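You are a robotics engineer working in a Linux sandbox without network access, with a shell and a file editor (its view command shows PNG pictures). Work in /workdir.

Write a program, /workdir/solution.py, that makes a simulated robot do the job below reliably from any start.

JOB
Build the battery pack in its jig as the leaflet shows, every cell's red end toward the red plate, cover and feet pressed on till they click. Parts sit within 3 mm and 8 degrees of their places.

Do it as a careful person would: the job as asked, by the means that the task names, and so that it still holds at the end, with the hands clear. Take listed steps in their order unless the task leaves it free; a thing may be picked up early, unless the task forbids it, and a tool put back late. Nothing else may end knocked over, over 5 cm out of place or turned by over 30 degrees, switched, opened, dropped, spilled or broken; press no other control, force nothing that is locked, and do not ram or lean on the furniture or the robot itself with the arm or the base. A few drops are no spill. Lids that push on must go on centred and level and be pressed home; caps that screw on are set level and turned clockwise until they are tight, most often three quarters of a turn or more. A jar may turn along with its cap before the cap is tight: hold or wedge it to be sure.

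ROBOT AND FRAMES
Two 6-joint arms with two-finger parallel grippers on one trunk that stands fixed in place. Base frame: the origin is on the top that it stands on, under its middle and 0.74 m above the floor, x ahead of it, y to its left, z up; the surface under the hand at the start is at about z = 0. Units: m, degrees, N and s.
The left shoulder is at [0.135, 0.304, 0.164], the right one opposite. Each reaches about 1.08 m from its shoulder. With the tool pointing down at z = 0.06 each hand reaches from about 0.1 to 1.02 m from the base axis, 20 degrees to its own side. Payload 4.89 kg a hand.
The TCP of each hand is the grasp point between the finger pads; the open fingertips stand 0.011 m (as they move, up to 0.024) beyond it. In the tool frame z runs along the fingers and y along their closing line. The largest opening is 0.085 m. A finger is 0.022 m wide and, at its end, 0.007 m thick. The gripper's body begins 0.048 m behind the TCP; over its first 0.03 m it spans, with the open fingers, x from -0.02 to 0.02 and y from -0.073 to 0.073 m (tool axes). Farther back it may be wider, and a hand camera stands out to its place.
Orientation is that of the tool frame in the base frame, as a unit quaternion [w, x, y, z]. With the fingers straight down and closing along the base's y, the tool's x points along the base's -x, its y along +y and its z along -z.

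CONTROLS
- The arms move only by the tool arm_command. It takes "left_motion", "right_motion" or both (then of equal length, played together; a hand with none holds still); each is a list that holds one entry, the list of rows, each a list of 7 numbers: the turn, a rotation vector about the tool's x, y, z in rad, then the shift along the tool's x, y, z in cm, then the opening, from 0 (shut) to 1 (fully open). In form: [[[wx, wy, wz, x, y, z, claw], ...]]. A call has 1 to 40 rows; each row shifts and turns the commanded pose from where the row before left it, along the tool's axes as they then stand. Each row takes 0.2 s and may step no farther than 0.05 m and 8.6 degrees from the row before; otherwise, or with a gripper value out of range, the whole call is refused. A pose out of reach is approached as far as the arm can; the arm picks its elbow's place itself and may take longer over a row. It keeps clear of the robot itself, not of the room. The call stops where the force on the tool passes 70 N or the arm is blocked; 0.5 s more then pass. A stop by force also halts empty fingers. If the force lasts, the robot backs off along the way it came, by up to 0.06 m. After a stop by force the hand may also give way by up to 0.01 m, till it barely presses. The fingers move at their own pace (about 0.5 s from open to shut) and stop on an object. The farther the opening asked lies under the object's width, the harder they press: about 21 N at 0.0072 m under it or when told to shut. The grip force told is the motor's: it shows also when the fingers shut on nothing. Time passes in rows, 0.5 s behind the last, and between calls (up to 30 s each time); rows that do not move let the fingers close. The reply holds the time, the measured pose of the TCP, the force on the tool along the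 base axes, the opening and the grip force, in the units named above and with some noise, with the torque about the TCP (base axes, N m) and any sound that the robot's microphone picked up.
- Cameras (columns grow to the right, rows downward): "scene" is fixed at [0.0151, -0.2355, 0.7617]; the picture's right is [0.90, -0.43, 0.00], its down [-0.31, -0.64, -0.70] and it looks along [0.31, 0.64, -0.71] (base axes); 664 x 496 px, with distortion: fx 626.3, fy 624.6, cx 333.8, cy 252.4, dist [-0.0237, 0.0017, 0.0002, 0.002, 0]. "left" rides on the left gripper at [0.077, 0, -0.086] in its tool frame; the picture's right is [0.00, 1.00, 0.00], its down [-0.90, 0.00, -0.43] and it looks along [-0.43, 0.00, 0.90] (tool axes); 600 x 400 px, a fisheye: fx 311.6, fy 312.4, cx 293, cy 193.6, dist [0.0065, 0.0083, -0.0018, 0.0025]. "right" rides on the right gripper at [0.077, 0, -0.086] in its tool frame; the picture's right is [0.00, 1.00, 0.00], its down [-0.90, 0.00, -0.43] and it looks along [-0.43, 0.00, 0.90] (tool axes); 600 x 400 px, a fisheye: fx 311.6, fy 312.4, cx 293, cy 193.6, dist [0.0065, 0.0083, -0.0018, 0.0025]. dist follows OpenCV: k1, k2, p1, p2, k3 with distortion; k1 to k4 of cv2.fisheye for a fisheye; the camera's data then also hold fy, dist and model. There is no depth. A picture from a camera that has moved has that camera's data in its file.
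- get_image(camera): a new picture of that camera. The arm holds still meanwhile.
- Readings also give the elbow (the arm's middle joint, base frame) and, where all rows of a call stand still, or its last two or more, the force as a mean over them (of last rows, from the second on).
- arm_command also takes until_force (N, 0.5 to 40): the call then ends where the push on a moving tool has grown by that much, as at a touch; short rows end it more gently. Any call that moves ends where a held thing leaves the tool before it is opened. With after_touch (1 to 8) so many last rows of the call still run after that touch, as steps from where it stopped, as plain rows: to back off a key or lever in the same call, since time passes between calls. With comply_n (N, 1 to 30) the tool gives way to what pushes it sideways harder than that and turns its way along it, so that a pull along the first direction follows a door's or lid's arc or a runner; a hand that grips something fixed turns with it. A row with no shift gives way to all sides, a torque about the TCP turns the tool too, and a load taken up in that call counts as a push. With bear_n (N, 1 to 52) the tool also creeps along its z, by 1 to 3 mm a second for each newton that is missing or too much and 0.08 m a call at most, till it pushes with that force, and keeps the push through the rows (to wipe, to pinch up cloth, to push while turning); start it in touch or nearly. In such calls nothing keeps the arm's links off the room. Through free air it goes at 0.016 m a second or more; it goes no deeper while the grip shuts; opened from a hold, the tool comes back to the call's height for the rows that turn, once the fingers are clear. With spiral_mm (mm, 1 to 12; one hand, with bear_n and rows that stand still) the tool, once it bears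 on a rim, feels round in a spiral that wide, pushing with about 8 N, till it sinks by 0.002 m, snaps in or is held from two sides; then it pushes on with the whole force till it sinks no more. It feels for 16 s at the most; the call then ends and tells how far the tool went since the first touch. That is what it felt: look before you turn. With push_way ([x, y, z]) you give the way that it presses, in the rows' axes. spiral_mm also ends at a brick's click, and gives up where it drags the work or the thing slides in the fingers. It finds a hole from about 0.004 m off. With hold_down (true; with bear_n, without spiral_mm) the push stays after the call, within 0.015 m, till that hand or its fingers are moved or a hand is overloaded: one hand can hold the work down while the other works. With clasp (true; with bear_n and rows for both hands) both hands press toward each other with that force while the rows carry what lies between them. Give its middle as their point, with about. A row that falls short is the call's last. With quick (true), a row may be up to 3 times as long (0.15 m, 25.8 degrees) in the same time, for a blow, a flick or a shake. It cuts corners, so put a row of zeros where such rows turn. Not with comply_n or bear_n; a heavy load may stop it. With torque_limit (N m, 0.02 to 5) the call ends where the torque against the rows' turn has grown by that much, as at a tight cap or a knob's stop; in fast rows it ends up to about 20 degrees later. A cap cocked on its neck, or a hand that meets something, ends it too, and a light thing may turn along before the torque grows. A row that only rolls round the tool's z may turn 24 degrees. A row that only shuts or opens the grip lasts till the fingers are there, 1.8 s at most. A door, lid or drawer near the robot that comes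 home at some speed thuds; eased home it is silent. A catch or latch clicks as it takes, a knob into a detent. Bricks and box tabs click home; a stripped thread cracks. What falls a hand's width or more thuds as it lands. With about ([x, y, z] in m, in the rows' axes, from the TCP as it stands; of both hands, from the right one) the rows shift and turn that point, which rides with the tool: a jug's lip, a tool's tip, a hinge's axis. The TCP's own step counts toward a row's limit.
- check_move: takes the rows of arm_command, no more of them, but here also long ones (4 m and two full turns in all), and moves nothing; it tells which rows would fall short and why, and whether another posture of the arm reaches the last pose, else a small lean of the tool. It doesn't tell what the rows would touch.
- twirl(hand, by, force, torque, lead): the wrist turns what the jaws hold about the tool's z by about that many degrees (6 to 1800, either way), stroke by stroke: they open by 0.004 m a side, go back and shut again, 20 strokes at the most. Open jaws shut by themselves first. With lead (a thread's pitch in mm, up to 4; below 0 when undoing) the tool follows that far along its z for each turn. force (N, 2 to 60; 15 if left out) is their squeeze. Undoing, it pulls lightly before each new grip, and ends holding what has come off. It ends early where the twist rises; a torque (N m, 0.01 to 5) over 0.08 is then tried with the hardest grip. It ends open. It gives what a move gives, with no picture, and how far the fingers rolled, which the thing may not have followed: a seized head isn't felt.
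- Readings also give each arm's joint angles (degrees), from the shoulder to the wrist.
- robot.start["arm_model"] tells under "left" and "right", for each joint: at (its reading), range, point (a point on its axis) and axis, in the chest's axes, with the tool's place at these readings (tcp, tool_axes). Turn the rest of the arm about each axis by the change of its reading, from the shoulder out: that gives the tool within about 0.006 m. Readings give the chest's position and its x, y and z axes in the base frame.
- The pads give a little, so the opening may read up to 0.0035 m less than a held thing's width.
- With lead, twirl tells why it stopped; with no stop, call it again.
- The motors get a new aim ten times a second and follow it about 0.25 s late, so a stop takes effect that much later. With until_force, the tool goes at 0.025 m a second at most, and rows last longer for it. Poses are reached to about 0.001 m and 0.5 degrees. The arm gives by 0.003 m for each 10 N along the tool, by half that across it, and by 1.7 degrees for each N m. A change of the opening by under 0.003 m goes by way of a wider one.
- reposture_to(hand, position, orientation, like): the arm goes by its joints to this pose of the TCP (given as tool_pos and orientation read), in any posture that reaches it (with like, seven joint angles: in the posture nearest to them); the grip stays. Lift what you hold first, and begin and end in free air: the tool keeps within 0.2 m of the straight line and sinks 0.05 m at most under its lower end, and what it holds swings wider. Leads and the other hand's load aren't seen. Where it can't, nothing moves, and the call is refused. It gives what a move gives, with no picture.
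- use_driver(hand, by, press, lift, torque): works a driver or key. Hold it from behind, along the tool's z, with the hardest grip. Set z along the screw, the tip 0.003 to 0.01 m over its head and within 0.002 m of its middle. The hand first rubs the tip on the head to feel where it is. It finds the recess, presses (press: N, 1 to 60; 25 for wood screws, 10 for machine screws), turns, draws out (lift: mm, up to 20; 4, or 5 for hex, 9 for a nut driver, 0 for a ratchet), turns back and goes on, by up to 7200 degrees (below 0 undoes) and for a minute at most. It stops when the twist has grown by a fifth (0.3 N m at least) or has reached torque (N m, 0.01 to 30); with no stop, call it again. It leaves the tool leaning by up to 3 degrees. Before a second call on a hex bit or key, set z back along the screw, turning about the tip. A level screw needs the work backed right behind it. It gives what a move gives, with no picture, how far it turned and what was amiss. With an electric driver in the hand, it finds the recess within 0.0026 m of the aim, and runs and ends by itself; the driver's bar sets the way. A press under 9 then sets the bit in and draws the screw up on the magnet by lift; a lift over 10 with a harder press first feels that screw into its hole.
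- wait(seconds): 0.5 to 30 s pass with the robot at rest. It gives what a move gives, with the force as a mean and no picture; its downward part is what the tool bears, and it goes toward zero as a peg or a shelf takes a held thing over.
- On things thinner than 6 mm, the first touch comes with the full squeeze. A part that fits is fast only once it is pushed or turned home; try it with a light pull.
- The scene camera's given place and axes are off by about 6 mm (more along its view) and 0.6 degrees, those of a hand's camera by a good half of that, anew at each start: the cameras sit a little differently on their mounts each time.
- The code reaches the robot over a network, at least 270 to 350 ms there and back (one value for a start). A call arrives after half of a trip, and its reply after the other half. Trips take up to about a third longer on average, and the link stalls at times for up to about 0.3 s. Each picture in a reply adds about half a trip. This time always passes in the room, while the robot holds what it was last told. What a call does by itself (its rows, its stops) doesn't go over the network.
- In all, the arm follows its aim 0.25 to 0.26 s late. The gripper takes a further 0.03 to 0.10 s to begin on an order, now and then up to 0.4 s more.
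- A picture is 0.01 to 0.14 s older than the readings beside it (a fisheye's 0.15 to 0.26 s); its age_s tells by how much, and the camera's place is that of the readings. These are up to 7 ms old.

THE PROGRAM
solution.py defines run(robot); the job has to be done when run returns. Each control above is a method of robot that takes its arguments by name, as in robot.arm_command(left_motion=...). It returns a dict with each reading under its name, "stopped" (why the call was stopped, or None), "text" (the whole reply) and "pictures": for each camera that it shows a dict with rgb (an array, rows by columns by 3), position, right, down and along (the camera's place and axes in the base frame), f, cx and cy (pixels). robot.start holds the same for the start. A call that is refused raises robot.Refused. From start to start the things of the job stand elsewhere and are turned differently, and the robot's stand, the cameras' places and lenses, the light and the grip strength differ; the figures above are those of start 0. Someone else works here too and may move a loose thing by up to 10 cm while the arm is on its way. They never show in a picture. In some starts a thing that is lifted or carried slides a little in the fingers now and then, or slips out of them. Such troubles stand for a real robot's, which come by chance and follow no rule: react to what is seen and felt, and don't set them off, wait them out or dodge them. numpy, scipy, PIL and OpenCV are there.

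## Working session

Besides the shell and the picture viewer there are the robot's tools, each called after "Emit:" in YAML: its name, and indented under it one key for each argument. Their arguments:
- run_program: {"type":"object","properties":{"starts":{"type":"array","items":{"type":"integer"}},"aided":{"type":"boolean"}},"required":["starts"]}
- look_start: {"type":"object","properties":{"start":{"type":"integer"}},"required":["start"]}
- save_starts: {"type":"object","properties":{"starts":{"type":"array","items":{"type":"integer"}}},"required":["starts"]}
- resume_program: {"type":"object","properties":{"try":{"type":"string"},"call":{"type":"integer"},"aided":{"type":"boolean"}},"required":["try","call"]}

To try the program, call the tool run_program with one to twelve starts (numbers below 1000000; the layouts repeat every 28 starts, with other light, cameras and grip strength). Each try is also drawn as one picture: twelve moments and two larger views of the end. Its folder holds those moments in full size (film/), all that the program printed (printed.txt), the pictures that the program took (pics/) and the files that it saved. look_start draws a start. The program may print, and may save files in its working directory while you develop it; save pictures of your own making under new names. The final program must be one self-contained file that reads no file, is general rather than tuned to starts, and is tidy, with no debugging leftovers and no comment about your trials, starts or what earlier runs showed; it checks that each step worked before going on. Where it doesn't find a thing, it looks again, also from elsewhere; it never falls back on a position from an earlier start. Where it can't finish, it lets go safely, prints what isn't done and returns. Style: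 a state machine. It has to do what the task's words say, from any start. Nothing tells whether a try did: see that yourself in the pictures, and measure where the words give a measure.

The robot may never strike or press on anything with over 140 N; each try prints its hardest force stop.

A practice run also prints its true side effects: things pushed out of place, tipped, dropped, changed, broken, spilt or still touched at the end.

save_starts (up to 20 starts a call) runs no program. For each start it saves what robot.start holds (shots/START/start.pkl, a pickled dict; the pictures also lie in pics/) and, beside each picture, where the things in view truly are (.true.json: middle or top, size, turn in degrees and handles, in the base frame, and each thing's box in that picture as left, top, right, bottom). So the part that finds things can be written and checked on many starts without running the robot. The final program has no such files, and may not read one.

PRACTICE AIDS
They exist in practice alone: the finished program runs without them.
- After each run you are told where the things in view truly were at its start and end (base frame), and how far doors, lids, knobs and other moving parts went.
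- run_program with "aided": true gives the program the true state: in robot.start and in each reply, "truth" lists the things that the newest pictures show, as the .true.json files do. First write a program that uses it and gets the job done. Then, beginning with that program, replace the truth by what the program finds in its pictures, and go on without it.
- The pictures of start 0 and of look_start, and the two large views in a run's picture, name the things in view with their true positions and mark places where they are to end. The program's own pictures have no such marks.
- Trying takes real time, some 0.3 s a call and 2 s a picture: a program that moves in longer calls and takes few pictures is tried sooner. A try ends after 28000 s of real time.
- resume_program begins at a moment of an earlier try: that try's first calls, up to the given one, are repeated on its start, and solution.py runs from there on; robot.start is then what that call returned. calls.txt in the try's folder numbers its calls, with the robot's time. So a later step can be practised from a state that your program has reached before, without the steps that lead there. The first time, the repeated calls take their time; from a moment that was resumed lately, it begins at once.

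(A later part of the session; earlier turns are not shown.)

```bash
cd /workdir; ls; ls src dev; wc -l src/*.py; cat src/a_geometry.py src/b_arm.py
```

```text
dev
pics
runs
shots
solution.py
src
start0
view
dev:
base0.py
build.py
cal006.npy
cam0.py
core.py
fake.py
kin0.py
t1.py
t10.py
t11.py
t12.py
t13.py
t14.py
t2.py
t3.py
t4.py
t5.py
t6.py
t7.py
t8.py
t9.py
u1.py
u2.py
u3.py
u4.py
vis.py

src:
a_geometry.py
b_arm.py
c_vision.py
d_parts.py
e_planner.py
  149 src/a_geometry.py
  213 src/b_arm.py
  199 src/c_vision.py
  211 src/d_parts.py
  152 src/e_planner.py
  924 total
"""Builds the six-cell battery pack in its jig, as the leaflet shows.

Poses are 4 x 4 matrices in metres; the dimensions of parts are written in millimetres.
"""
from dataclasses import dataclass, field
from enum import Enum, auto
from itertools import product

import cv2
import numpy as np
from scipy.ndimage import gaussian_filter1d
from scipy.optimize import least_squares
from scipy.spatial.transform import Rotation

MM = 0.001
X, Y, Z = np.eye(3)


class Trouble(Exception):
    """A step did not go as planned."""


# ---------------------------------------------------------------- geometry

def shift(offset):
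    offset = np.asarray(offset, float)
    pose = np.tile(np.eye(4), offset.shape[:-1] + (1, 1))
    pose[..., :3, 3] = offset
    return pose


def twist(step):
    """The pose of a shift (first three numbers) and a rotation vector (last three)."""
    step = np.asarray(step, float)
    pose = shift(step[..., :3])
    pose[..., :3, :3] = Rotation.from_rotvec(step[..., 3:]).as_matrix()
    return pose


def untwist(pose):
    return np.concatenate([pose[..., :3, 3], Rotation.from_matrix(pose[..., :3, :3]).as_rotvec()], -1)


def turn(axis, degrees):
    vector = np.radians(np.asarray(degrees, float))[..., None] * axis
    return twist(np.concatenate([0 * vector, vector], -1))


def inverse(pose):
    back = pose.copy()
    back[..., :3, :3] = np.swapaxes(pose[..., :3, :3], -1, -2)
    back[..., :3, 3] = -(pose[..., :3, :3] * pose[..., :3, 3:]).sum(-2)
    return back


def carry(pose, points):
    return np.asarray(points) @ pose[:3, :3].T + pose[:3, 3]


def nudge(pose, step):
    """Shifts a pose and turns it about its own origin, both along the base axes."""
    return shift(pose[:3, 3]) @ twist(step) @ shift(-pose[:3, 3]) @ pose


def difference(goal, pose):
    """The step that nudges pose onto goal."""
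    angles = Rotation.from_matrix(goal[:3, :3] @ pose[:3, :3].T).as_rotvec()
    return np.r_[goal[:3, 3] - pose[:3, 3], angles]


def raised(pose, height):
    return shift(np.asarray(height)[..., None] * Z) @ pose


def norm(vectors):
    return np.linalg.norm(vectors, axis=-1)


def unit(vectors):
    return vectors / (norm(vectors)[..., None] + 1e-12)


def dot(a, b):
    return (a * b).sum(-1)


def capsule_gaps(first, second):
    """Gaps between capsules, each given as (one end, other end, radius)."""
    (a0, a1, ra), (b0, b1, rb) = first, second
    u, v, w = a1 - a0, b1 - b0, a0 - b0
    uu, vv, uv, uw, vw = dot(u, u), dot(v, v), dot(u, v), dot(u, w), dot(v, w)
    s = np.clip((uv * vw - uw * vv) / (uu * vv - uv * uv + 1e-12), 0, 1)
    t = np.clip((uv * s + vw) / vv, 0, 1)
    s = np.clip((uv * t - uw) / uu, 0, 1)
    return norm(w + u * s[..., None] - v * t[..., None]) - ra - rb


class Boxes:
    """A set of oriented boxes; the poses may have leading batch axes."""
    SIGNS = np.array(list(product((-1, 1), repeat=3)))

    def __init__(self, poses, halves):
        self.poses, self.halves = poses, halves

    @classmethod
    def spanning(cls, *spans):
        """Boxes given as (x from, x to, y from, y to, z from, z to) in millimetres."""
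        spans = np.array(spans, float).reshape(-1, 3, 2) * MM
        return cls(shift(spans.mean(-1)), abs(spans[..., 1] - spans[..., 0]) / 2)

    def __add__(self, other):
        return Boxes(np.concatenate([self.poses, other.poses]), np.concatenate([self.halves, other.halves]))

    def at(self, pose):
        return Boxes(pose[..., None, :, :] @ self.poses, self.halves)

    def grown(self, margin):
        return Boxes(self.poses, self.halves + margin)

    def corners(self):
        local = self.SIGNS * self.halves[:, None]
        points = local @ np.swapaxes(self.poses[..., :3, :3], -1, -2) + self.poses[..., None, :3, 3]
        return points.reshape(points.shape[:-3] + (-1, 3))

    def gap(self, other):
        """A lower bound of the distance to another set; negative where they overlap."""
        relative = inverse(other.poses) @ self.poses[..., None, :, :]
        axes, offset = relative[..., :3, :3], relative[..., :3, 3]
        mine, theirs = self.halves[:, None], other.halves
        along_theirs = abs(offset) - theirs - (abs(axes) * mine[..., None, :]).sum(-1)
        along_mine = abs((axes * offset[..., None]).sum(-2)) - mine - (abs(axes) * theirs[..., None]).sum(-2)
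        return np.maximum(along_theirs.max(-1), along_mine.max(-1)).min((-1, -2))

    def local(self, points):
        return np.einsum('...mi,mij->...mj', points[..., None, :] - self.poses[:, :3, 3], self.poses[:, :3, :3])

    def distance(self, points):
        beyond = abs(self.local(points)) - self.halves
        return (norm(np.maximum(beyond, 0)) + np.minimum(beyond.max(-1), 0)).min(-1)

    def hide(self, eye, points):
        """Which points have a box between them and the eye."""
        start = self.local(eye)
        way = self.local(points) - start + 1e-12
        a, b = (-self.halves - start) / way, (self.halves - start) / way
        enters, leaves = np.minimum(a, b).max(-1), np.maximum(a, b).min(-1)
        return ((0 < enters) & (enters < leaves) & (enters < 1)).any(-1)


# ---------------------------------------------------------------- arms

WIDEST = 0.085
DOWN = turn(Y, 180)
CAMERA = np.array([0.077, 0, -0.086])
CLAW_WIDTHS = ((0, 0.008, 0.0207, 0.0429, 0.0644, 0.0725, WIDEST), (0, 0.1, 0.25, 0.5, 0.75, 0.85, 1))
PARKED = {'left': (30, -15, 50, 35, 90, 30), 'right': (5, -20, 112, 92, 90, 5)}


def fingertip(opening):
    """How far the fingertips stand beyond the tool's centre point; they swing on an arc."""
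    return np.sqrt(0.0575 ** 2 - (opening / 2 - 0.0057) ** 2) - 0.0331


def hand_boxes(opening):
    inner, tip = opening / 2 / MM, fingertip(opening) / MM
    spans = [(-38, 38, -43, 43, -150, -62), (30, 98, -22, 22, -118, -80)]
    for side in (-1, 1):
        spans += [(-11, 11, side * inner, side * (inner + 7.5), tip - 19, tip),
                  (-11, 11, side * inner, side * (inner + 15), tip - 39, tip - 19),
                  (-20, 20, side * inner, side * (inner + 32), -80, tip - 39)]
    return Boxes.spanning(*spans)


class Linkage:
    """Closed-form kinematics of one arm, elbow up. Joints are in degrees and may come in batches."""
    UPPER, FORE, SIDE, WRIST, TOOL = 0.425, 0.392, 0.134, 0.1, 0.242
    MOVING = [0, 1, 3, 4, 5, 6]
    # From the base to the fingers: each link's radius, and the radius that the robot keeps clear.
    RADII = np.array([75, 60, 60, 50, 55, 40, 42, 42, 42, 42, 24, 18, 18, 5, 5, 5, 5]) * MM
    GUARDS = np.array([92, 71, 70, 62, 67, 50, 66, 52, 52, 63, 25, 30, 30, 10, 10, 10, 10]) * MM
    OWN_PAIRS = np.array([(a, b) for a in range(6, 17) for b in range(6 if a > 9 else 4 if a > 6 else 3)]).T

    def __init__(self, start, side):
        model = start['arm_model'][side]
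        self.base = np.array(start['chest position']) + model['point'][0]
        self.sign = -1 if side == 'left' else 1
        self.low, self.high = np.array(model['range'])[self.MOVING].T

    def plane(self, azimuth):
        """The arm's outward direction and the normal of the plane that it folds in."""
        c, s = np.cos(azimuth), np.sin(azimuth)
        return np.stack([c, s, 0 * c], -1), self.sign * np.stack([-s, c, 0 * c], -1)

    def skeleton(self, joints):
        """The plane's normal, the elbow, the three wrist points and the tool's pose."""
        a = np.radians(np.moveaxis(np.asarray(joints, float), -1, 0))
        out, normal = self.plane(self.sign * a[0])
        a = a[..., None]

        def leaning(angle):
            return out * np.sin(angle) + Z * np.cos(angle)

        fold = np.pi / 2 + a[1] + a[2] - a[3]
        elbow = self.base + leaning(a[1]) * self.UPPER
        first = elbow + leaning(a[1] + a[2]) * self.FORE
        second = first + normal * self.SIDE
        third = second + leaning(fold) * self.WRIST
        z = leaning(fold + np.pi / 2) * np.sin(a[4]) + normal * np.cos(a[4])
        x = -leaning(fold) * np.cos(a[5]) - np.cross(z, leaning(fold)) * np.sin(self.sign * a[5])
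        tool = shift(third + z * self.TOOL)
        tool[..., :3, :3] = np.stack([x, np.cross(z, x), z], -1)
        return normal, elbow, first, second, third, tool

    def tool(self, joints):
        return self.skeleton(joints)[-1]

    def joints(self, tool):
        """Not a number where the pose is out of reach."""
        x, z = tool[..., :3, 0], tool[..., :3, 2]
        third = tool[..., :3, 3] - z * self.TOOL - self.base
        with np.errstate(invalid='ignore'):
            azimuth = np.arctan2(third[..., 1], third[..., 0]) - self.sign * np.arcsin(self.SIDE / norm(third[..., :2]))
            out, normal = self.plane(azimuth)
            fold = np.arctan2(dot(z, out), z[..., 2]) % (2 * np.pi) - np.pi / 2
            wrist = out * np.sin(fold)[..., None] + Z * np.cos(fold)[..., None]
            second = third - wrist * self.WRIST
            far, up = dot(second, out), second[..., 2]
            bend = np.arccos((far ** 2 + up ** 2 - self.UPPER ** 2 - self.FORE ** 2) / (2 * self.UPPER * self.FORE))
        lift = np.arctan2(far, up) - np.arctan2(self.FORE * np.sin(bend), self.UPPER + self.FORE * np.cos(bend))
        roll = np.arctan2(-dot(x, np.cross(z, wrist)), -dot(x, wrist))
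        return np.degrees(np.stack([self.sign * azimuth, lift, bend, np.pi / 2 + lift + bend - fold,
                                    np.arccos(np.clip(dot(z, normal), -1, 1)), self.sign * roll], -1))

    def links(self, joints, opening):
        """The two ends of each link's capsule."""
        n, elbow, first, second, third, tool = self.skeleton(joints)
        base, wrist, z = self.base + 0 * n, unit(third - second), tool[..., :3, 2]
        half, tip = opening / 2, fingertip(opening)
        ends = [(base - Z * 0.16, base - Z * 0.13), (base - Z * 0.1, base + Z * 0.02),
                (base + n * 0.038, base + n * 0.158), (base + n * 0.138, elbow + n * 0.138),
                (elbow + n * 0.027, elbow + n * 0.147), (elbow + n * 0.007, first + n * 0.007),
                (first - n * 0.013, first + n * 0.127), (second - wrist * 0.01, second + wrist * 0.11),
                (third - z * 0.02, third + z * 0.06)]
        hand = [((0, 0, -0.16), (0, 0, -0.085)), ((0.04, 0, -0.1), (0.08, 0, -0.095))]
        hand += [((0, s * 0.045, -0.075), (0, s * (half + 0.014), tip - 0.05)) for s in (-1, 1)]
        hand += [((x, s * (half + 0.004), tip - 0.04), (x, s * (half + 0.004), tip - 0.004))
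                 for s in (-1, 1) for x in (-0.007, 0.007)]
        ends += [tuple(tool[..., :3, :] @ np.r_[point, 1] for point in pair) for pair in hand]
        return np.stack([a for a, _ in ends], -2), np.stack([b for _, b in ends], -2)

    def travel_left(self, joints):
        """The room left to the joints' ends and to a stretched or folded wrist or elbow, as a length."""
        spare = np.minimum(joints - self.low, self.high - joints).min(-1)
        spare = np.minimum(spare, np.minimum(joints[..., 2] - 12, 60 - abs(joints[..., 4] - 90)))
        return np.nan_to_num(spare, nan=-1000) * 0.003


class Link:
    """The line to the robot; keeps the newest readings and the clicks heard."""

    def __init__(self, robot):
        self.robot, self.readings, self.clicks = robot, robot.start, 0

    def call(self, control, **arguments):
        try:
            reply = getattr(self.robot, control)(**arguments)
        except self.robot.Refused as refusal:
            raise Trouble(f'{control} was refused: {refusal}')
        if 'left_tool_pos' in reply:
            self.readings = reply
            self.clicks += 'click' in reply['text']
        return reply


class Arm:
    """One arm with its gripper and camera."""

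    def __init__(self, link, side):
        self.link, self.side = link, side
        self.linkage = Linkage(link.readings, side)
        self.aim = self.pose
        self.opening = min(self.width, WIDEST)
        self.camera = Camera(link.readings['pictures'][side])
        self.load = None

    def reading(self, name):
        return np.array(self.link.readings[f'{self.side}_{name}'], float)

    @property
    def pose(self):
        pose = shift(self.reading('tool_pos'))
        pose[:3, :3] = Rotation.from_quat(np.roll(self.reading('orientation'), -1)).as_matrix()
        return pose

    @property
    def joints(self):
        return self.reading('joint angles')[Linkage.MOVING]

    @property
    def width(self):
        return float(self.reading('gripper_width'))

    def rows(self, poses):
        poses = np.array([self.aim, *poses])
        steps = untwist(inverse(poses[:-1]) @ poses[1:])
        claw = np.full((len(steps), 1), np.interp(self.opening, *CLAW_WIDTHS))
        return np.hstack([steps[:, 3:], steps[:, :3] * 100, claw]).tolist()

    def play(self, poses, rest=0, free=True, **options):
        """Runs the tool through the poses. Returns why it was stopped, if it was."""
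        poses = list(poses) + [poses[-1]] * rest
        for first in range(0, len(poses), 40):
            batch = poses[first:first + 40]
            reply = self.link.call('arm_command', **{f'{self.side}_motion': [self.rows(batch)]}, **options)
            error = difference(self.pose, batch[-1])
            if reply['stopped'] or norm(error[:3]) > 0.012:
                self.aim = self.pose
                return reply['stopped'] or 'the arm fell short'
            self.aim = nudge(batch[-1], error * (0.3 if free and rest else 0))
        return None

    def line(self, goal, step):
        way = difference(goal, self.aim)
        count = int(np.ceil(max(norm(way[:3]) / step, norm(way[3:]) / np.radians(6), 0.1)))
        return [nudge(self.aim, way * (i + 1) / count) for i in range(count)]

    def follow(self, poses, rest=2):
        stopped = self.play(poses, rest)
        if stopped:
            raise Trouble(f'the {self.side} arm was stopped: {stopped}')

    def slide(self, goal, step=0.02, rest=2):
        self.follow(self.line(goal, step), rest)

    def feel(self, goal, force, step):
        """Moves in a straight line until the push has grown by force. Tells whether it has."""
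        return self.play(self.line(goal, step), free=False, until_force=force) is not None

    def settle(self, goal, tolerance, lever=0.02):
        """Corrects the pose until the level error, also at lever from the tool, is within tolerance."""
        scatter = np.random.default_rng(0).normal(size=(12, 6)) * np.r_[[0.15 * MM] * 3, [0.001] * 3]
        for attempt, dither in enumerate(scatter):
            error = difference(goal, self.pose)
            off = max(norm(error[:2]), abs(error[2]) / 2, norm(error[3:]) * lever)
            if off < tolerance * (1 + attempt / 10):
                return
            self.slide(nudge(goal, dither), rest=1)

    def set_opening(self, opening):
        self.opening = float(np.clip(opening, 0, WIDEST))
        self.play([self.aim], rest=2, free=False)

    def reaches(self, poses):
        """Asks the robot itself whether it would follow the poses."""
        reply = self.link.call('check_move', **{f'{self.side}_motion': [self.rows(poses)]})
        return 'fall short' not in reply['text']

    def picture(self):
        data = self.link.call('get_image', camera=self.side)['pictures'][self.side]
        return Picture(data, self.camera, hand_boxes(self.width).at(self.pose))
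```

```bash
cd /workdir; cat src/c_vision.py src/d_parts.py
```

```text
# ---------------------------------------------------------------- pictures

# Log ratios of red and of blue to green, relative to the bench.
HUES = {'red': (1.05, -0.08), 'orange': (0.6, -0.6), 'yellow': (0.23, -1.04), 'green': (-0.35, -0.32),
        'teal': (-0.71, -0.11), 'blue': (-0.27, 0.55)}
# The mix of red, green and blue that steps up by about one at the edge of each colour.
MIXES = {'red': (1.6, -1.6, 0), 'yellow': (0.6, 0.6, -1.2), 'green': (-4, 8, -4), 'teal': (-2, 2, 0),
         'blue': (-1.3, -1, 2.3), 'white': (0.7, 0.7, 0.7), 'black': (-0.6, -0.6, -0.6)}


class Camera:
    """What is learnt about a camera: its colour of the bench and how it sits on its mount."""

    def __init__(self, data):
        self.grey = np.median(data['rgb'].reshape(-1, 3), 0).astype(np.float32) + 4
        self.mount = np.eye(4)


class Picture:
    """A fisheye picture with its camera's pose; blind is what stands in the way."""

    def __init__(self, data, camera, blind):
        self.data, self.camera, self.blind = data, camera, blind
        self.rgb = (data['rgb'].astype(np.float32) + 4) / camera.grey
        u, _, vt = np.linalg.svd(np.column_stack([data['right'], data['down'], data['along']]))
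        self.given = shift(data['position'])
        self.given[:3, :3] = u @ vt

    @property
    def pose(self):
        return self.given @ self.camera.mount

    @property
    def eye(self):
        return self.pose[:3, 3]

    def pixel_size(self, point):
        return norm(point - self.eye) / self.data['f']

    def pixels(self, points):
        local, lens = carry(inverse(self.pose), points), self.data
        radius = norm(local[..., :2]) + 1e-12
        angle = np.arctan2(radius, local[..., 2])
        scale = angle * np.polyval([*lens['dist'][::-1], 1], angle ** 2) / radius
        return local[..., :2] * scale[..., None] * (lens['f'], lens['fy']) + (lens['cx'], lens['cy'])

    def frames(self, points):
        size = np.array(self.rgb.shape[1::-1])
        pixels = self.pixels(points)
        return ((pixels > 3) & (pixels < size - 4)).all(-1) & (norm(pixels - size / 2) < 0.56 * size[0])

    def shows(self, points):
        return self.frames(points) & ~self.blind.grown(1.5 * MM).hide(self.eye, points)

    def colours(self, points):
        """The colours at a table (rows by columns) of points."""
        pixels = self.pixels(points).astype(np.float32)
        return cv2.remap(self.rgb, pixels, None, cv2.INTER_CUBIC, borderMode=cv2.BORDER_REPLICATE).clip(0.01)


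def likeness(rgb, colour):
    """From 0 to 1, how much the colours look like the named one."""
    light = rgb.mean(-1)
    ratios = np.log(rgb[..., ::2] / rgb[..., 1:2])
    if colour in HUES:
        hue = np.array(HUES[colour])
        strength = ratios @ hue / dot(hue, hue)
        astray = np.arccos(np.clip(unit(ratios) @ unit(hue), -1, 1))
        return np.clip(strength / 0.8, 0, 1) * np.clip(2 - astray / 0.3, 0, 1) * (light > 0.15)
    plain = np.clip(2 - norm(ratios) / 0.22, 0, 1)
    return plain * np.clip((light - 1.0) / 0.35 if colour == 'white' else (0.75 - light) / 0.45, 0, 1)


def sheet(frame, x_span, y_span, height, step):
    """A table of points on a level plane of the frame."""
    x, y = np.meshgrid(np.arange(*x_span, step), np.arange(*y_span, step), indexing='ij')
    return carry(frame, np.stack([x, y, np.full_like(x, height)], -1))


class Patch:
    """A piece of a part that has one colour: a box, an upright disc, or a sleeve round the part's y."""

    def __init__(self, colour, span, shape='box'):
        self.colour, self.shape, self.box = colour, shape, Boxes.spanning(span)
        self.centre, self.half = self.box.poses[0, :3, 3], self.box.halves[0]

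    def border(self, eye):
        """The corners, in order, of the patch as seen from a point of the part's frame."""
        sight = unit(eye - self.centre)
        if self.shape == 'sleeve':
            angles = np.arctan2(sight[2], sight[0]) + np.linspace(-1.5, 1.5, 13)
            ring = [(np.cos(a), end, np.sin(a)) for end in (-1, 1) for a in angles[::end]]
            return self.centre + ring * self.half
        shape = Boxes.SIGNS
        if self.shape == 'disc':
            shape = np.array([(np.cos(a), np.sin(a), end) for end in (-1, 1) for a in np.arange(0, 6.2, 0.196)])
        rays = self.centre + shape * self.half - eye
        flat = rays @ np.linalg.svd(sight[None])[2][1:].T / (rays @ sight)[:, None]
        return eye + rays[cv2.convexHull(np.float32(flat * 1000), returnPoints=False)[:, 0]]

    def outline(self, pose, eye):
        """Points along the border, and the outward direction at each."""
        ring = carry(pose, self.border(carry(inverse(pose), eye)))
        points, outward = [], []
        for a, b in zip(ring, np.roll(ring, -1, 0)):
            normal = np.cross(a - eye, b - eye)
            count = int(np.clip(round(norm(normal) / norm(a - eye) / (1.2 * MM)), 1, 24))
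            points += [a + (b - a) * (i + 1) / (count + 1) for i in range(count)]
            outward += [unit(normal) * np.sign(normal @ (a - ring.mean(0)))] * count
        return np.array(points), np.array(outward)


def edge_profiles(kind, pose, picture, offsets, blind):
    """For each outline point of the part: how it moves with the pose, how strong an edge lies at each
    offset across the outline (none where it is out of sight), and whether it is in sight."""
    blur = 0.7 * picture.pixel_size(pose[:3, 3]) / (offsets[1] - offsets[0])
    for patch in kind.patches:
        points, outward = patch.outline(pose, picture.eye)
        for other in kind.patches:
            if other is not patch and other.colour == patch.colour:
                free = ~other.box.at(pose).hide(picture.eye, 2 * (points + outward * MM) - picture.eye)
                points, outward = points[free], outward[free]
        if not len(points):
            continue
        seen = picture.shows(points - outward * MM) & picture.shows(points + outward * MM)
        if blind is not None:
            seen &= ~blind.hide(picture.eye, points - outward * 0.5 * MM)
        profile = picture.colours(points[:, None] + outward[:, None] * offsets[:, None]) @ MIXES[patch.colour]
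        drop = -gaussian_filter1d(profile, blur, order=1, mode='nearest') * blur * 4.5
        strengths = np.clip(drop / np.maximum(drop.max(1, keepdims=True), 0.45), 0, 1) * seen[:, None]
        yield np.hstack([outward, np.cross(points - pose[:3, 3], outward)]), strengths, seen


@dataclass
class Match:
    """A fitted pose, the share of the outline that is in sight, and the share of that which was found."""
    pose: np.ndarray
    seen: float
    found: float


def fit(kind, start, pictures, spread, blind=None):
    """Moves the part's model onto the edges in the pictures.

    The columns of spread are the ways that the part may be off, one standard deviation each.
    """
    pose, total = start, np.zeros(spread.shape[1])
    pixel = min(picture.pixel_size(pose[:3, 3]) for picture in pictures)
    slack = 2 * np.hypot(norm(spread[:3]).max(), norm(spread[3:]).max() * kind.half.max())
    random = np.random.default_rng(0)
    for coarse in (True, False, False):
        reach = 4 * pixel + coarse * min(slack, 0.015)
        offsets = np.arange(-reach, reach, pixel / 4)
        profiles = [profile for picture in pictures for profile in edge_profiles(kind, pose, picture, offsets, blind)]
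        motions, strengths, seen = map(np.concatenate, zip(*profiles))
        if seen.sum() < 10:
            return Match(start, 0, 0)
        motions, strengths, step = motions[seen] @ spread, strengths[seen], 0 * total
        if coarse:
            scatter = np.eye(len(step))
            for blur in (10, 7, 5, 4, 3, 2):
                trials = random.multivariate_normal(step, scatter, 500)
                blurred = gaussian_filter1d(strengths, blur) * (1 + blur / 4)
                worth = strength_at(blurred, offsets, trials @ motions.T).mean(-1) - 0.003 * dot(trials, trials)
                best = trials[np.argsort(-worth)[:40]]
                step, scatter = best[:10].mean(0), np.cov(best.T) + 1e-3 * np.eye(len(step))
        for _ in range(6):
            expected = motions @ step
            near = strengths * np.exp(-((offsets - expected[:, None]) / (2.5 * pixel)) ** 2)
            peaks = np.clip(near - 0.7 * near.max(1, keepdims=True), 0, None) * strengths + 1e-9
            edges = peaks @ offsets / peaks.sum(1)
            weights = near.max(1) ** 2 / (1 + ((edges - expected) / pixel) ** 2) / pixel ** 2
            step = np.linalg.solve(motions.T * weights @ motions + np.eye(len(step)),
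                                   motions.T * weights @ edges - total)
        total = total + step
        pose = nudge(start, spread @ total)
    return Match(pose, seen.mean(), strength_at(strengths, offsets, motions @ step).mean())


def tint(kind, pose, picture):
    """From 0 to 1, how well the inside of the part's first patch has its colour."""
    patch = kind.patches[0]
    points, outward = patch.outline(pose, picture.eye)
    points = points - outward * np.clip(patch.half[0] * 0.8, 0, 4 * MM)
    points = points[picture.shows(points)]
    return likeness(picture.colours(points[None]), patch.colour).mean() if len(points) else 0.0


def strength_at(strengths, offsets, where):
    index = np.rint((where - offsets[0]) / (offsets[1] - offsets[0])).astype(int)
    return strengths[np.arange(len(strengths)), index.clip(0, len(offsets) - 1)]


def looseness(frame, millimetres, degrees):
    """The spread of a pose along and about the axes of a frame."""
    spread = np.kron(np.eye(2), frame[:3, :3]) * np.r_[np.array(millimetres) * MM, np.radians(degrees)]
    return spread[:, norm(spread.T) > 0]


# ---------------------------------------------------------------- the kit
# The jig's frame lies on the bench under the middle of the shell: x toward the channel at the back,
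# y toward the black plate. A part's frame lies in its middle, with y along it and z up.

@dataclass
class Pinch:
    """A family of grasps. The fingers close along the part's y turned by an azimuth and lean about that line."""
    azimuths: tuple
    width: float
    depth: float
    leans: tuple
    gap: float
    corner: float = 0
    cost: float = 0

    def grips(self, top):
        """The tool's poses in the part's frame, and a cost for each."""
        azimuth, lean = np.array(list(product(self.azimuths, self.leans)), float).T
        height = top - (self.depth - 4 * abs(np.sin(np.radians(lean)))) * MM
        aside = -self.corner * MM * np.clip(lean / 20, -1, 1)
        tips = shift(height[:, None] * Z) @ turn(Z, azimuth) @ turn(Y, lean) @ shift(aside[:, None] * X)
        return tips @ DOWN @ shift(-fingertip(self.width * MM) * Z), self.cost + (lean / 20) ** 2


@dataclass(eq=False)
class Kind:
    """A sort of part. The first patch is the one that it is spotted by."""
    name: str
    size: tuple
    stands: float
    patches: list
    pinches: list
    symmetries: np.ndarray
    drop: float

    def __post_init__(self):
        self.half = np.array(self.size) * MM / 2
        self.box = Boxes(np.eye(4)[None], self.half[None])


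def plate(colour):
    frame = [(-1.95, 1.95, -20, 20, 3, 8.3), (-1.95, 1.95, -20, -17.3, -7, 8.3), (-1.95, 1.95, 17.3, 20, -7, 8.3)]
    pinches = [Pinch((90, 270), 4.5, 9, LEANS, 6), Pinch((0, 180), 40, 8, LEANS, 3.5, cost=4)]
    return Kind(f'{colour} plate', (4.5, 40, 18.4), 4, [Patch(colour, span) for span in frame], pinches,
                turn(Z, (0, 180)), drop=5)


LEANS = tuple(range(-40, 41, 5))
PLATES = {colour: plate(colour) for colour in ('black', 'red', 'yellow', 'blue')}
FUSE = Kind('fuse', (4.2, 24, 17.4), 4, [Patch('white', (-2.05, 2.05, -12.05, 12.05, 8.6, 8.6))],
            [Pinch((90, 270), 4.2, 8.5, LEANS, 6)], turn(Z, (0, 180)), drop=7)
BOARD = Kind('board', (4, 130, 16.5), 4,
             [Patch('white', (-2.15, 2.15, 19.7, 49.6, 14, 14)), Patch('green', (-0.6, 0.6, -65, 65, -4, 8.25))],
             [Pinch((90, 270), 4, 8.5, LEANS, 6)], turn(Z, (0,)), drop=7)
CELL = Kind('cell', (18.4, 65, 18.4), 4,
            [Patch('teal', (-8.9, 8.9, -22.7, 32, -8.9, 8.9), 'sleeve'),
             Patch('red', (-8.9, 8.9, -32, -22.7, -8.9, 8.9), 'sleeve')],
            [Pinch((0, 180), 65, 7, LEANS[2:-2], 5, corner=4)], turn(Y, range(-30, 31, 10)), drop=12)
COVER = Kind('cover', (59, 236, 12.9), 0,
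             [Patch('white', (-23.3, 11, -75.3, 55, 6.55, 6.55)), Patch('black', (18.35, 24.35, 53.8, 85.8, 6.55, 6.55)),
              Patch('white', (15.25, 27.45, 50.65, 88.95, 6.55, 6.55))],
             [Pinch((90, 270), 59, 9.5, LEANS[3:-3], 6)], turn(Z, (0,)), drop=0)
FOOT = Kind('foot', (13, 13, 9.5), 0, [Patch('black', (-6.35, 6.35, -6.35, 6.35, -4.75, 4.1), 'disc')],
            [Pinch(tuple(range(0, 360, 20)), 13, 5.5, LEANS[::2], 5, corner=7)], turn(Z, range(0, 360, 40)), drop=1)

FLOOR, LEDGE = 7.75, 15.5
ROWS, BAYS = (7.3, -14.3), (72.8, 0, -72.8)
MARKS = [(np.array([row, bay + along, FLOOR]) * MM, along < 0) for row in ROWS for bay in BAYS for along in (-25.4, 25.4)]
SHELL = Boxes.spanning((-41, 41, -133, 133, 0, 9), (-36, 36, -125, 125, 0, 12), (-29.5, 29.5, -118, 118, 0, LEDGE),
                       (-26.3, -24, -115, 115, 0, 20), (24, 26.3, -115, 115, 0, 20),
                       (-26.3, 26.3, -115, -112.5, 0, 20), (-26.3, 26.3, 112.5, 115, 0, 20),
                       (-4.5, -2.5, -106, 106, 0, 16.5), (17, 18.7, -113, 113, 0, 17.8))


@dataclass(eq=False)
class Part:
    kind: Kind
    pose: np.ndarray

    @property
    def box(self):
        return self.kind.box.at(self.pose)


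@dataclass(eq=False)
class Seat:
    """Where a part belongs, in the jig's frame; rim is the height at which it begins to be guided."""
    name: str
    kind: Kind
    pose: np.ndarray
    rim: float
    part: Part = None


def seats():
    """The places in the leaflet's order."""
    def seat(name, kind, x, y, rim, yaw=0, floor=FLOOR):
        return Seat(name, kind, shift([x * MM, y * MM, floor * MM + kind.half[2]]) @ turn(Z, yaw), rim * MM)

    slots = {'black': 109.2, 'red': -109.2, 'yellow': -36.4, 'blue': 36.4}
    places = [seat(f'{colour} plate', PLATES[colour], -3.5, y, 20, yaw=90) for colour, y in slots.items()]
    places += [seat('board', BOARD, 21.3, 34.45, 20), seat('fuse', FUSE, 21.3, -68.65, 20)]
    places += [seat(f'{name} cell {i + 1}', CELL, row, bay, 20)
               for name, row in zip(('back', 'front'), ROWS) for i, bay in enumerate(BAYS)]
    places += [seat('cover', COVER, 0, 0, 31, floor=LEDGE)]
    top = LEDGE + COVER.size[2]
    return places + [seat(f'foot {i + 1}', FOOT, -7.65, y, top + 3, floor=top) for i, y in enumerate((98, -98))]


# ---------------------------------------------------------------- finding things

BENCH = (-0.2, 0.284), (-0.24, 0.328)


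def spot_jig(picture):
    """The jig's rough pose in a wide picture, and how well the picture agrees."""
    step, reach = 2 * MM, 0.14
    x, y = abs(sheet(np.eye(4), (-reach, reach + 1e-6), (-reach, reach + 1e-6), 0, step)[..., :2] / MM).transpose(2, 0, 1)
    shell = (x < 30) & (y < 118)
    brackets = (x < 36) & (y < 125) & (x > 14) & (y > 102) & ~shell
    plate = (x < 41) & (y < 133) & ~shell & ~brackets
    points = sheet(np.eye(4), (-0.1, 0.8), (-0.5, 1.0), 0.012, step)
    rgb, shown = picture.colours(points), picture.frames(points)
    orange, black = (np.float32(likeness(rgb, colour) * shown) for colour in ('orange', 'black'))
    best = (0.0, np.eye(4))
    for yaw in range(-90, 90, 2):
        spin = cv2.getRotationMatrix2D(((len(x) - 1) / 2,) * 2, yaw, 1)
        corners, body = (cv2.warpAffine(np.float32(mask), spin, x.shape)
                         for mask in (brackets / brackets.sum(), shell / shell.sum() - plate / plate.sum()))
        score = np.sqrt(cv2.filter2D(orange, -1, corners).clip(0) * cv2.filter2D(black, -1, body).clip(0))
        place = points[np.unravel_index(score.argmax(), score.shape)] * (1, 1, 0)
        best = max(best, (float(score.max()), shift(place) @ turn(Z, yaw)), key=lambda found: found[0])
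    return best[1], best[0]


def find_marks(picture, jig, reach):
    """The plus and minus marks on the shell's floor: (mark, pixel) for each that is clearly seen."""
    step, found = 0.2 * MM, []
    x, y = abs(np.mgrid[-30:31, -30:31] * step)
    minus = (x < MM) & (y < 4.5 * MM)
    for mark, is_plus in MARKS:
        centre = carry(jig, mark)
        if not picture.shows(carry(jig, mark + Boxes.SIGNS * (5 * MM, 5 * MM, 0))).all():
            continue
        extent = (30 + round(reach / step)) * step
        points = sheet(jig @ shift(mark), (-extent, extent + 1e-6), (-extent, extent + 1e-6), 0, step)
        paint = np.float32(picture.colours(points) @ ((1, -0.5, -0.5) if is_plus else (0, 0.5, 0.5)))
        shape = cv2.GaussianBlur(np.float32(minus | minus.T if is_plus else minus), (0, 0),
                                 0.7 * picture.pixel_size(centre) / step)
        match = cv2.matchTemplate(paint, shape, cv2.TM_CCOEFF_NORMED)
        i, j = np.unravel_index(match.argmax(), match.shape)
        if match[i, j] > 0.8 and 0 < min(i, j) and max(i, j) < len(match) - 1:
            fine = [(a - c) / (2 * (a - 2 * b + c)) for a, b, c in (match[i - 1:i + 2, j], match[i, j - 1:j + 2])]
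            found.append((mark, picture.pixels(points[i + 30, j + 30] + jig[:3, :2] @ fine * step)))
    return found


def adjust(jig, pictures, reach, cameras=()):
    """Fits the jig's pose, and the mounts of the given cameras, to the marks in the pictures.

    Returns the pose, the number of marks found and their median miss in pixels.
    """
    sightings = [(picture, *map(np.array, zip(*marks))) for picture in pictures
                 if (marks := find_marks(picture, jig, reach))]
    if not sightings:
        return jig, 0, np.inf
    mounts = [camera.mount for camera in cameras]
    scale = np.r_[[reach] * 2, 0.02, np.tile([4 * MM] * 3 + [0.008] * 3, len(cameras))]

    def placed(guess):
        guess = guess * scale
        for camera, mount, step in zip(cameras, mounts, guess[3:].reshape(-1, 6)):
            camera.mount = mount @ twist(step)
        return nudge(jig, [guess[0], guess[1], 0, 0, 0, guess[2]])

    def misses(guess):
        pose = placed(guess)
        return np.concatenate([(picture.pixels(carry(pose, marks)) - pixels).ravel()
                               for picture, marks, pixels in sightings] + [0.2 * guess])

    best = least_squares(misses, 0 * scale, loss='soft_l1', f_scale=0.3).x
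    errors = misses(best)[:-len(best)]
    return placed(best), len(errors) // 2, float(np.median(abs(errors)))


def blobs(picture, frame, spans, height, colour):
    """The middle, direction in degrees, length and width of each patch of the colour on a level plane."""
    points = sheet(frame, *spans, height, 0.8 * MM)
    mask = likeness(picture.colours(points), colour) > 0.5
    mask[mask] = picture.shows(points[mask])
    count, labels, stats, _ = cv2.connectedComponentsWithStats(np.uint8(mask), connectivity=4)
    for label in np.flatnonzero(stats[1:, cv2.CC_STAT_AREA] > 40) + 1:
        cloud = points[labels == label]
        spreads, axes = np.linalg.eigh(np.cov(cloud[:, :2].T))
        yield cloud.mean(0), np.degrees(np.arctan2(axes[1, 1], axes[0, 1])), *np.sqrt(12 * spreads[::-1])


def spot(kind, picture, frame, spans):
    """The parts of a kind that stand as delivered within the spans of the frame: (score, pose) for each."""
    key = kind.patches[0]
    height = kind.stands * MM + kind.half[2] + key.centre[2]
    for centre, direction, length, width in blobs(picture, frame, spans, height, key.colour):
        if not (0.7 < length / (2 * key.half[1]) < 1.3 + 0.004 / key.half[1]
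                and 0.5 < width / (2 * key.half[0]) < 1.3 + 0.004 / key.half[0]):
            continue
        for yaw in (90, 270) if key.centre[1] else (90,):
            guess = shift(centre) @ turn(Z, direction + yaw) @ shift(-key.centre)
            match = fit(kind, guess, [picture], looseness(guess, (2, 2, 0), (0, 0, min(4, 200 / kind.size[1]))))
            yield match.seen * match.found * tint(kind, match.pose, picture), match.pose
```

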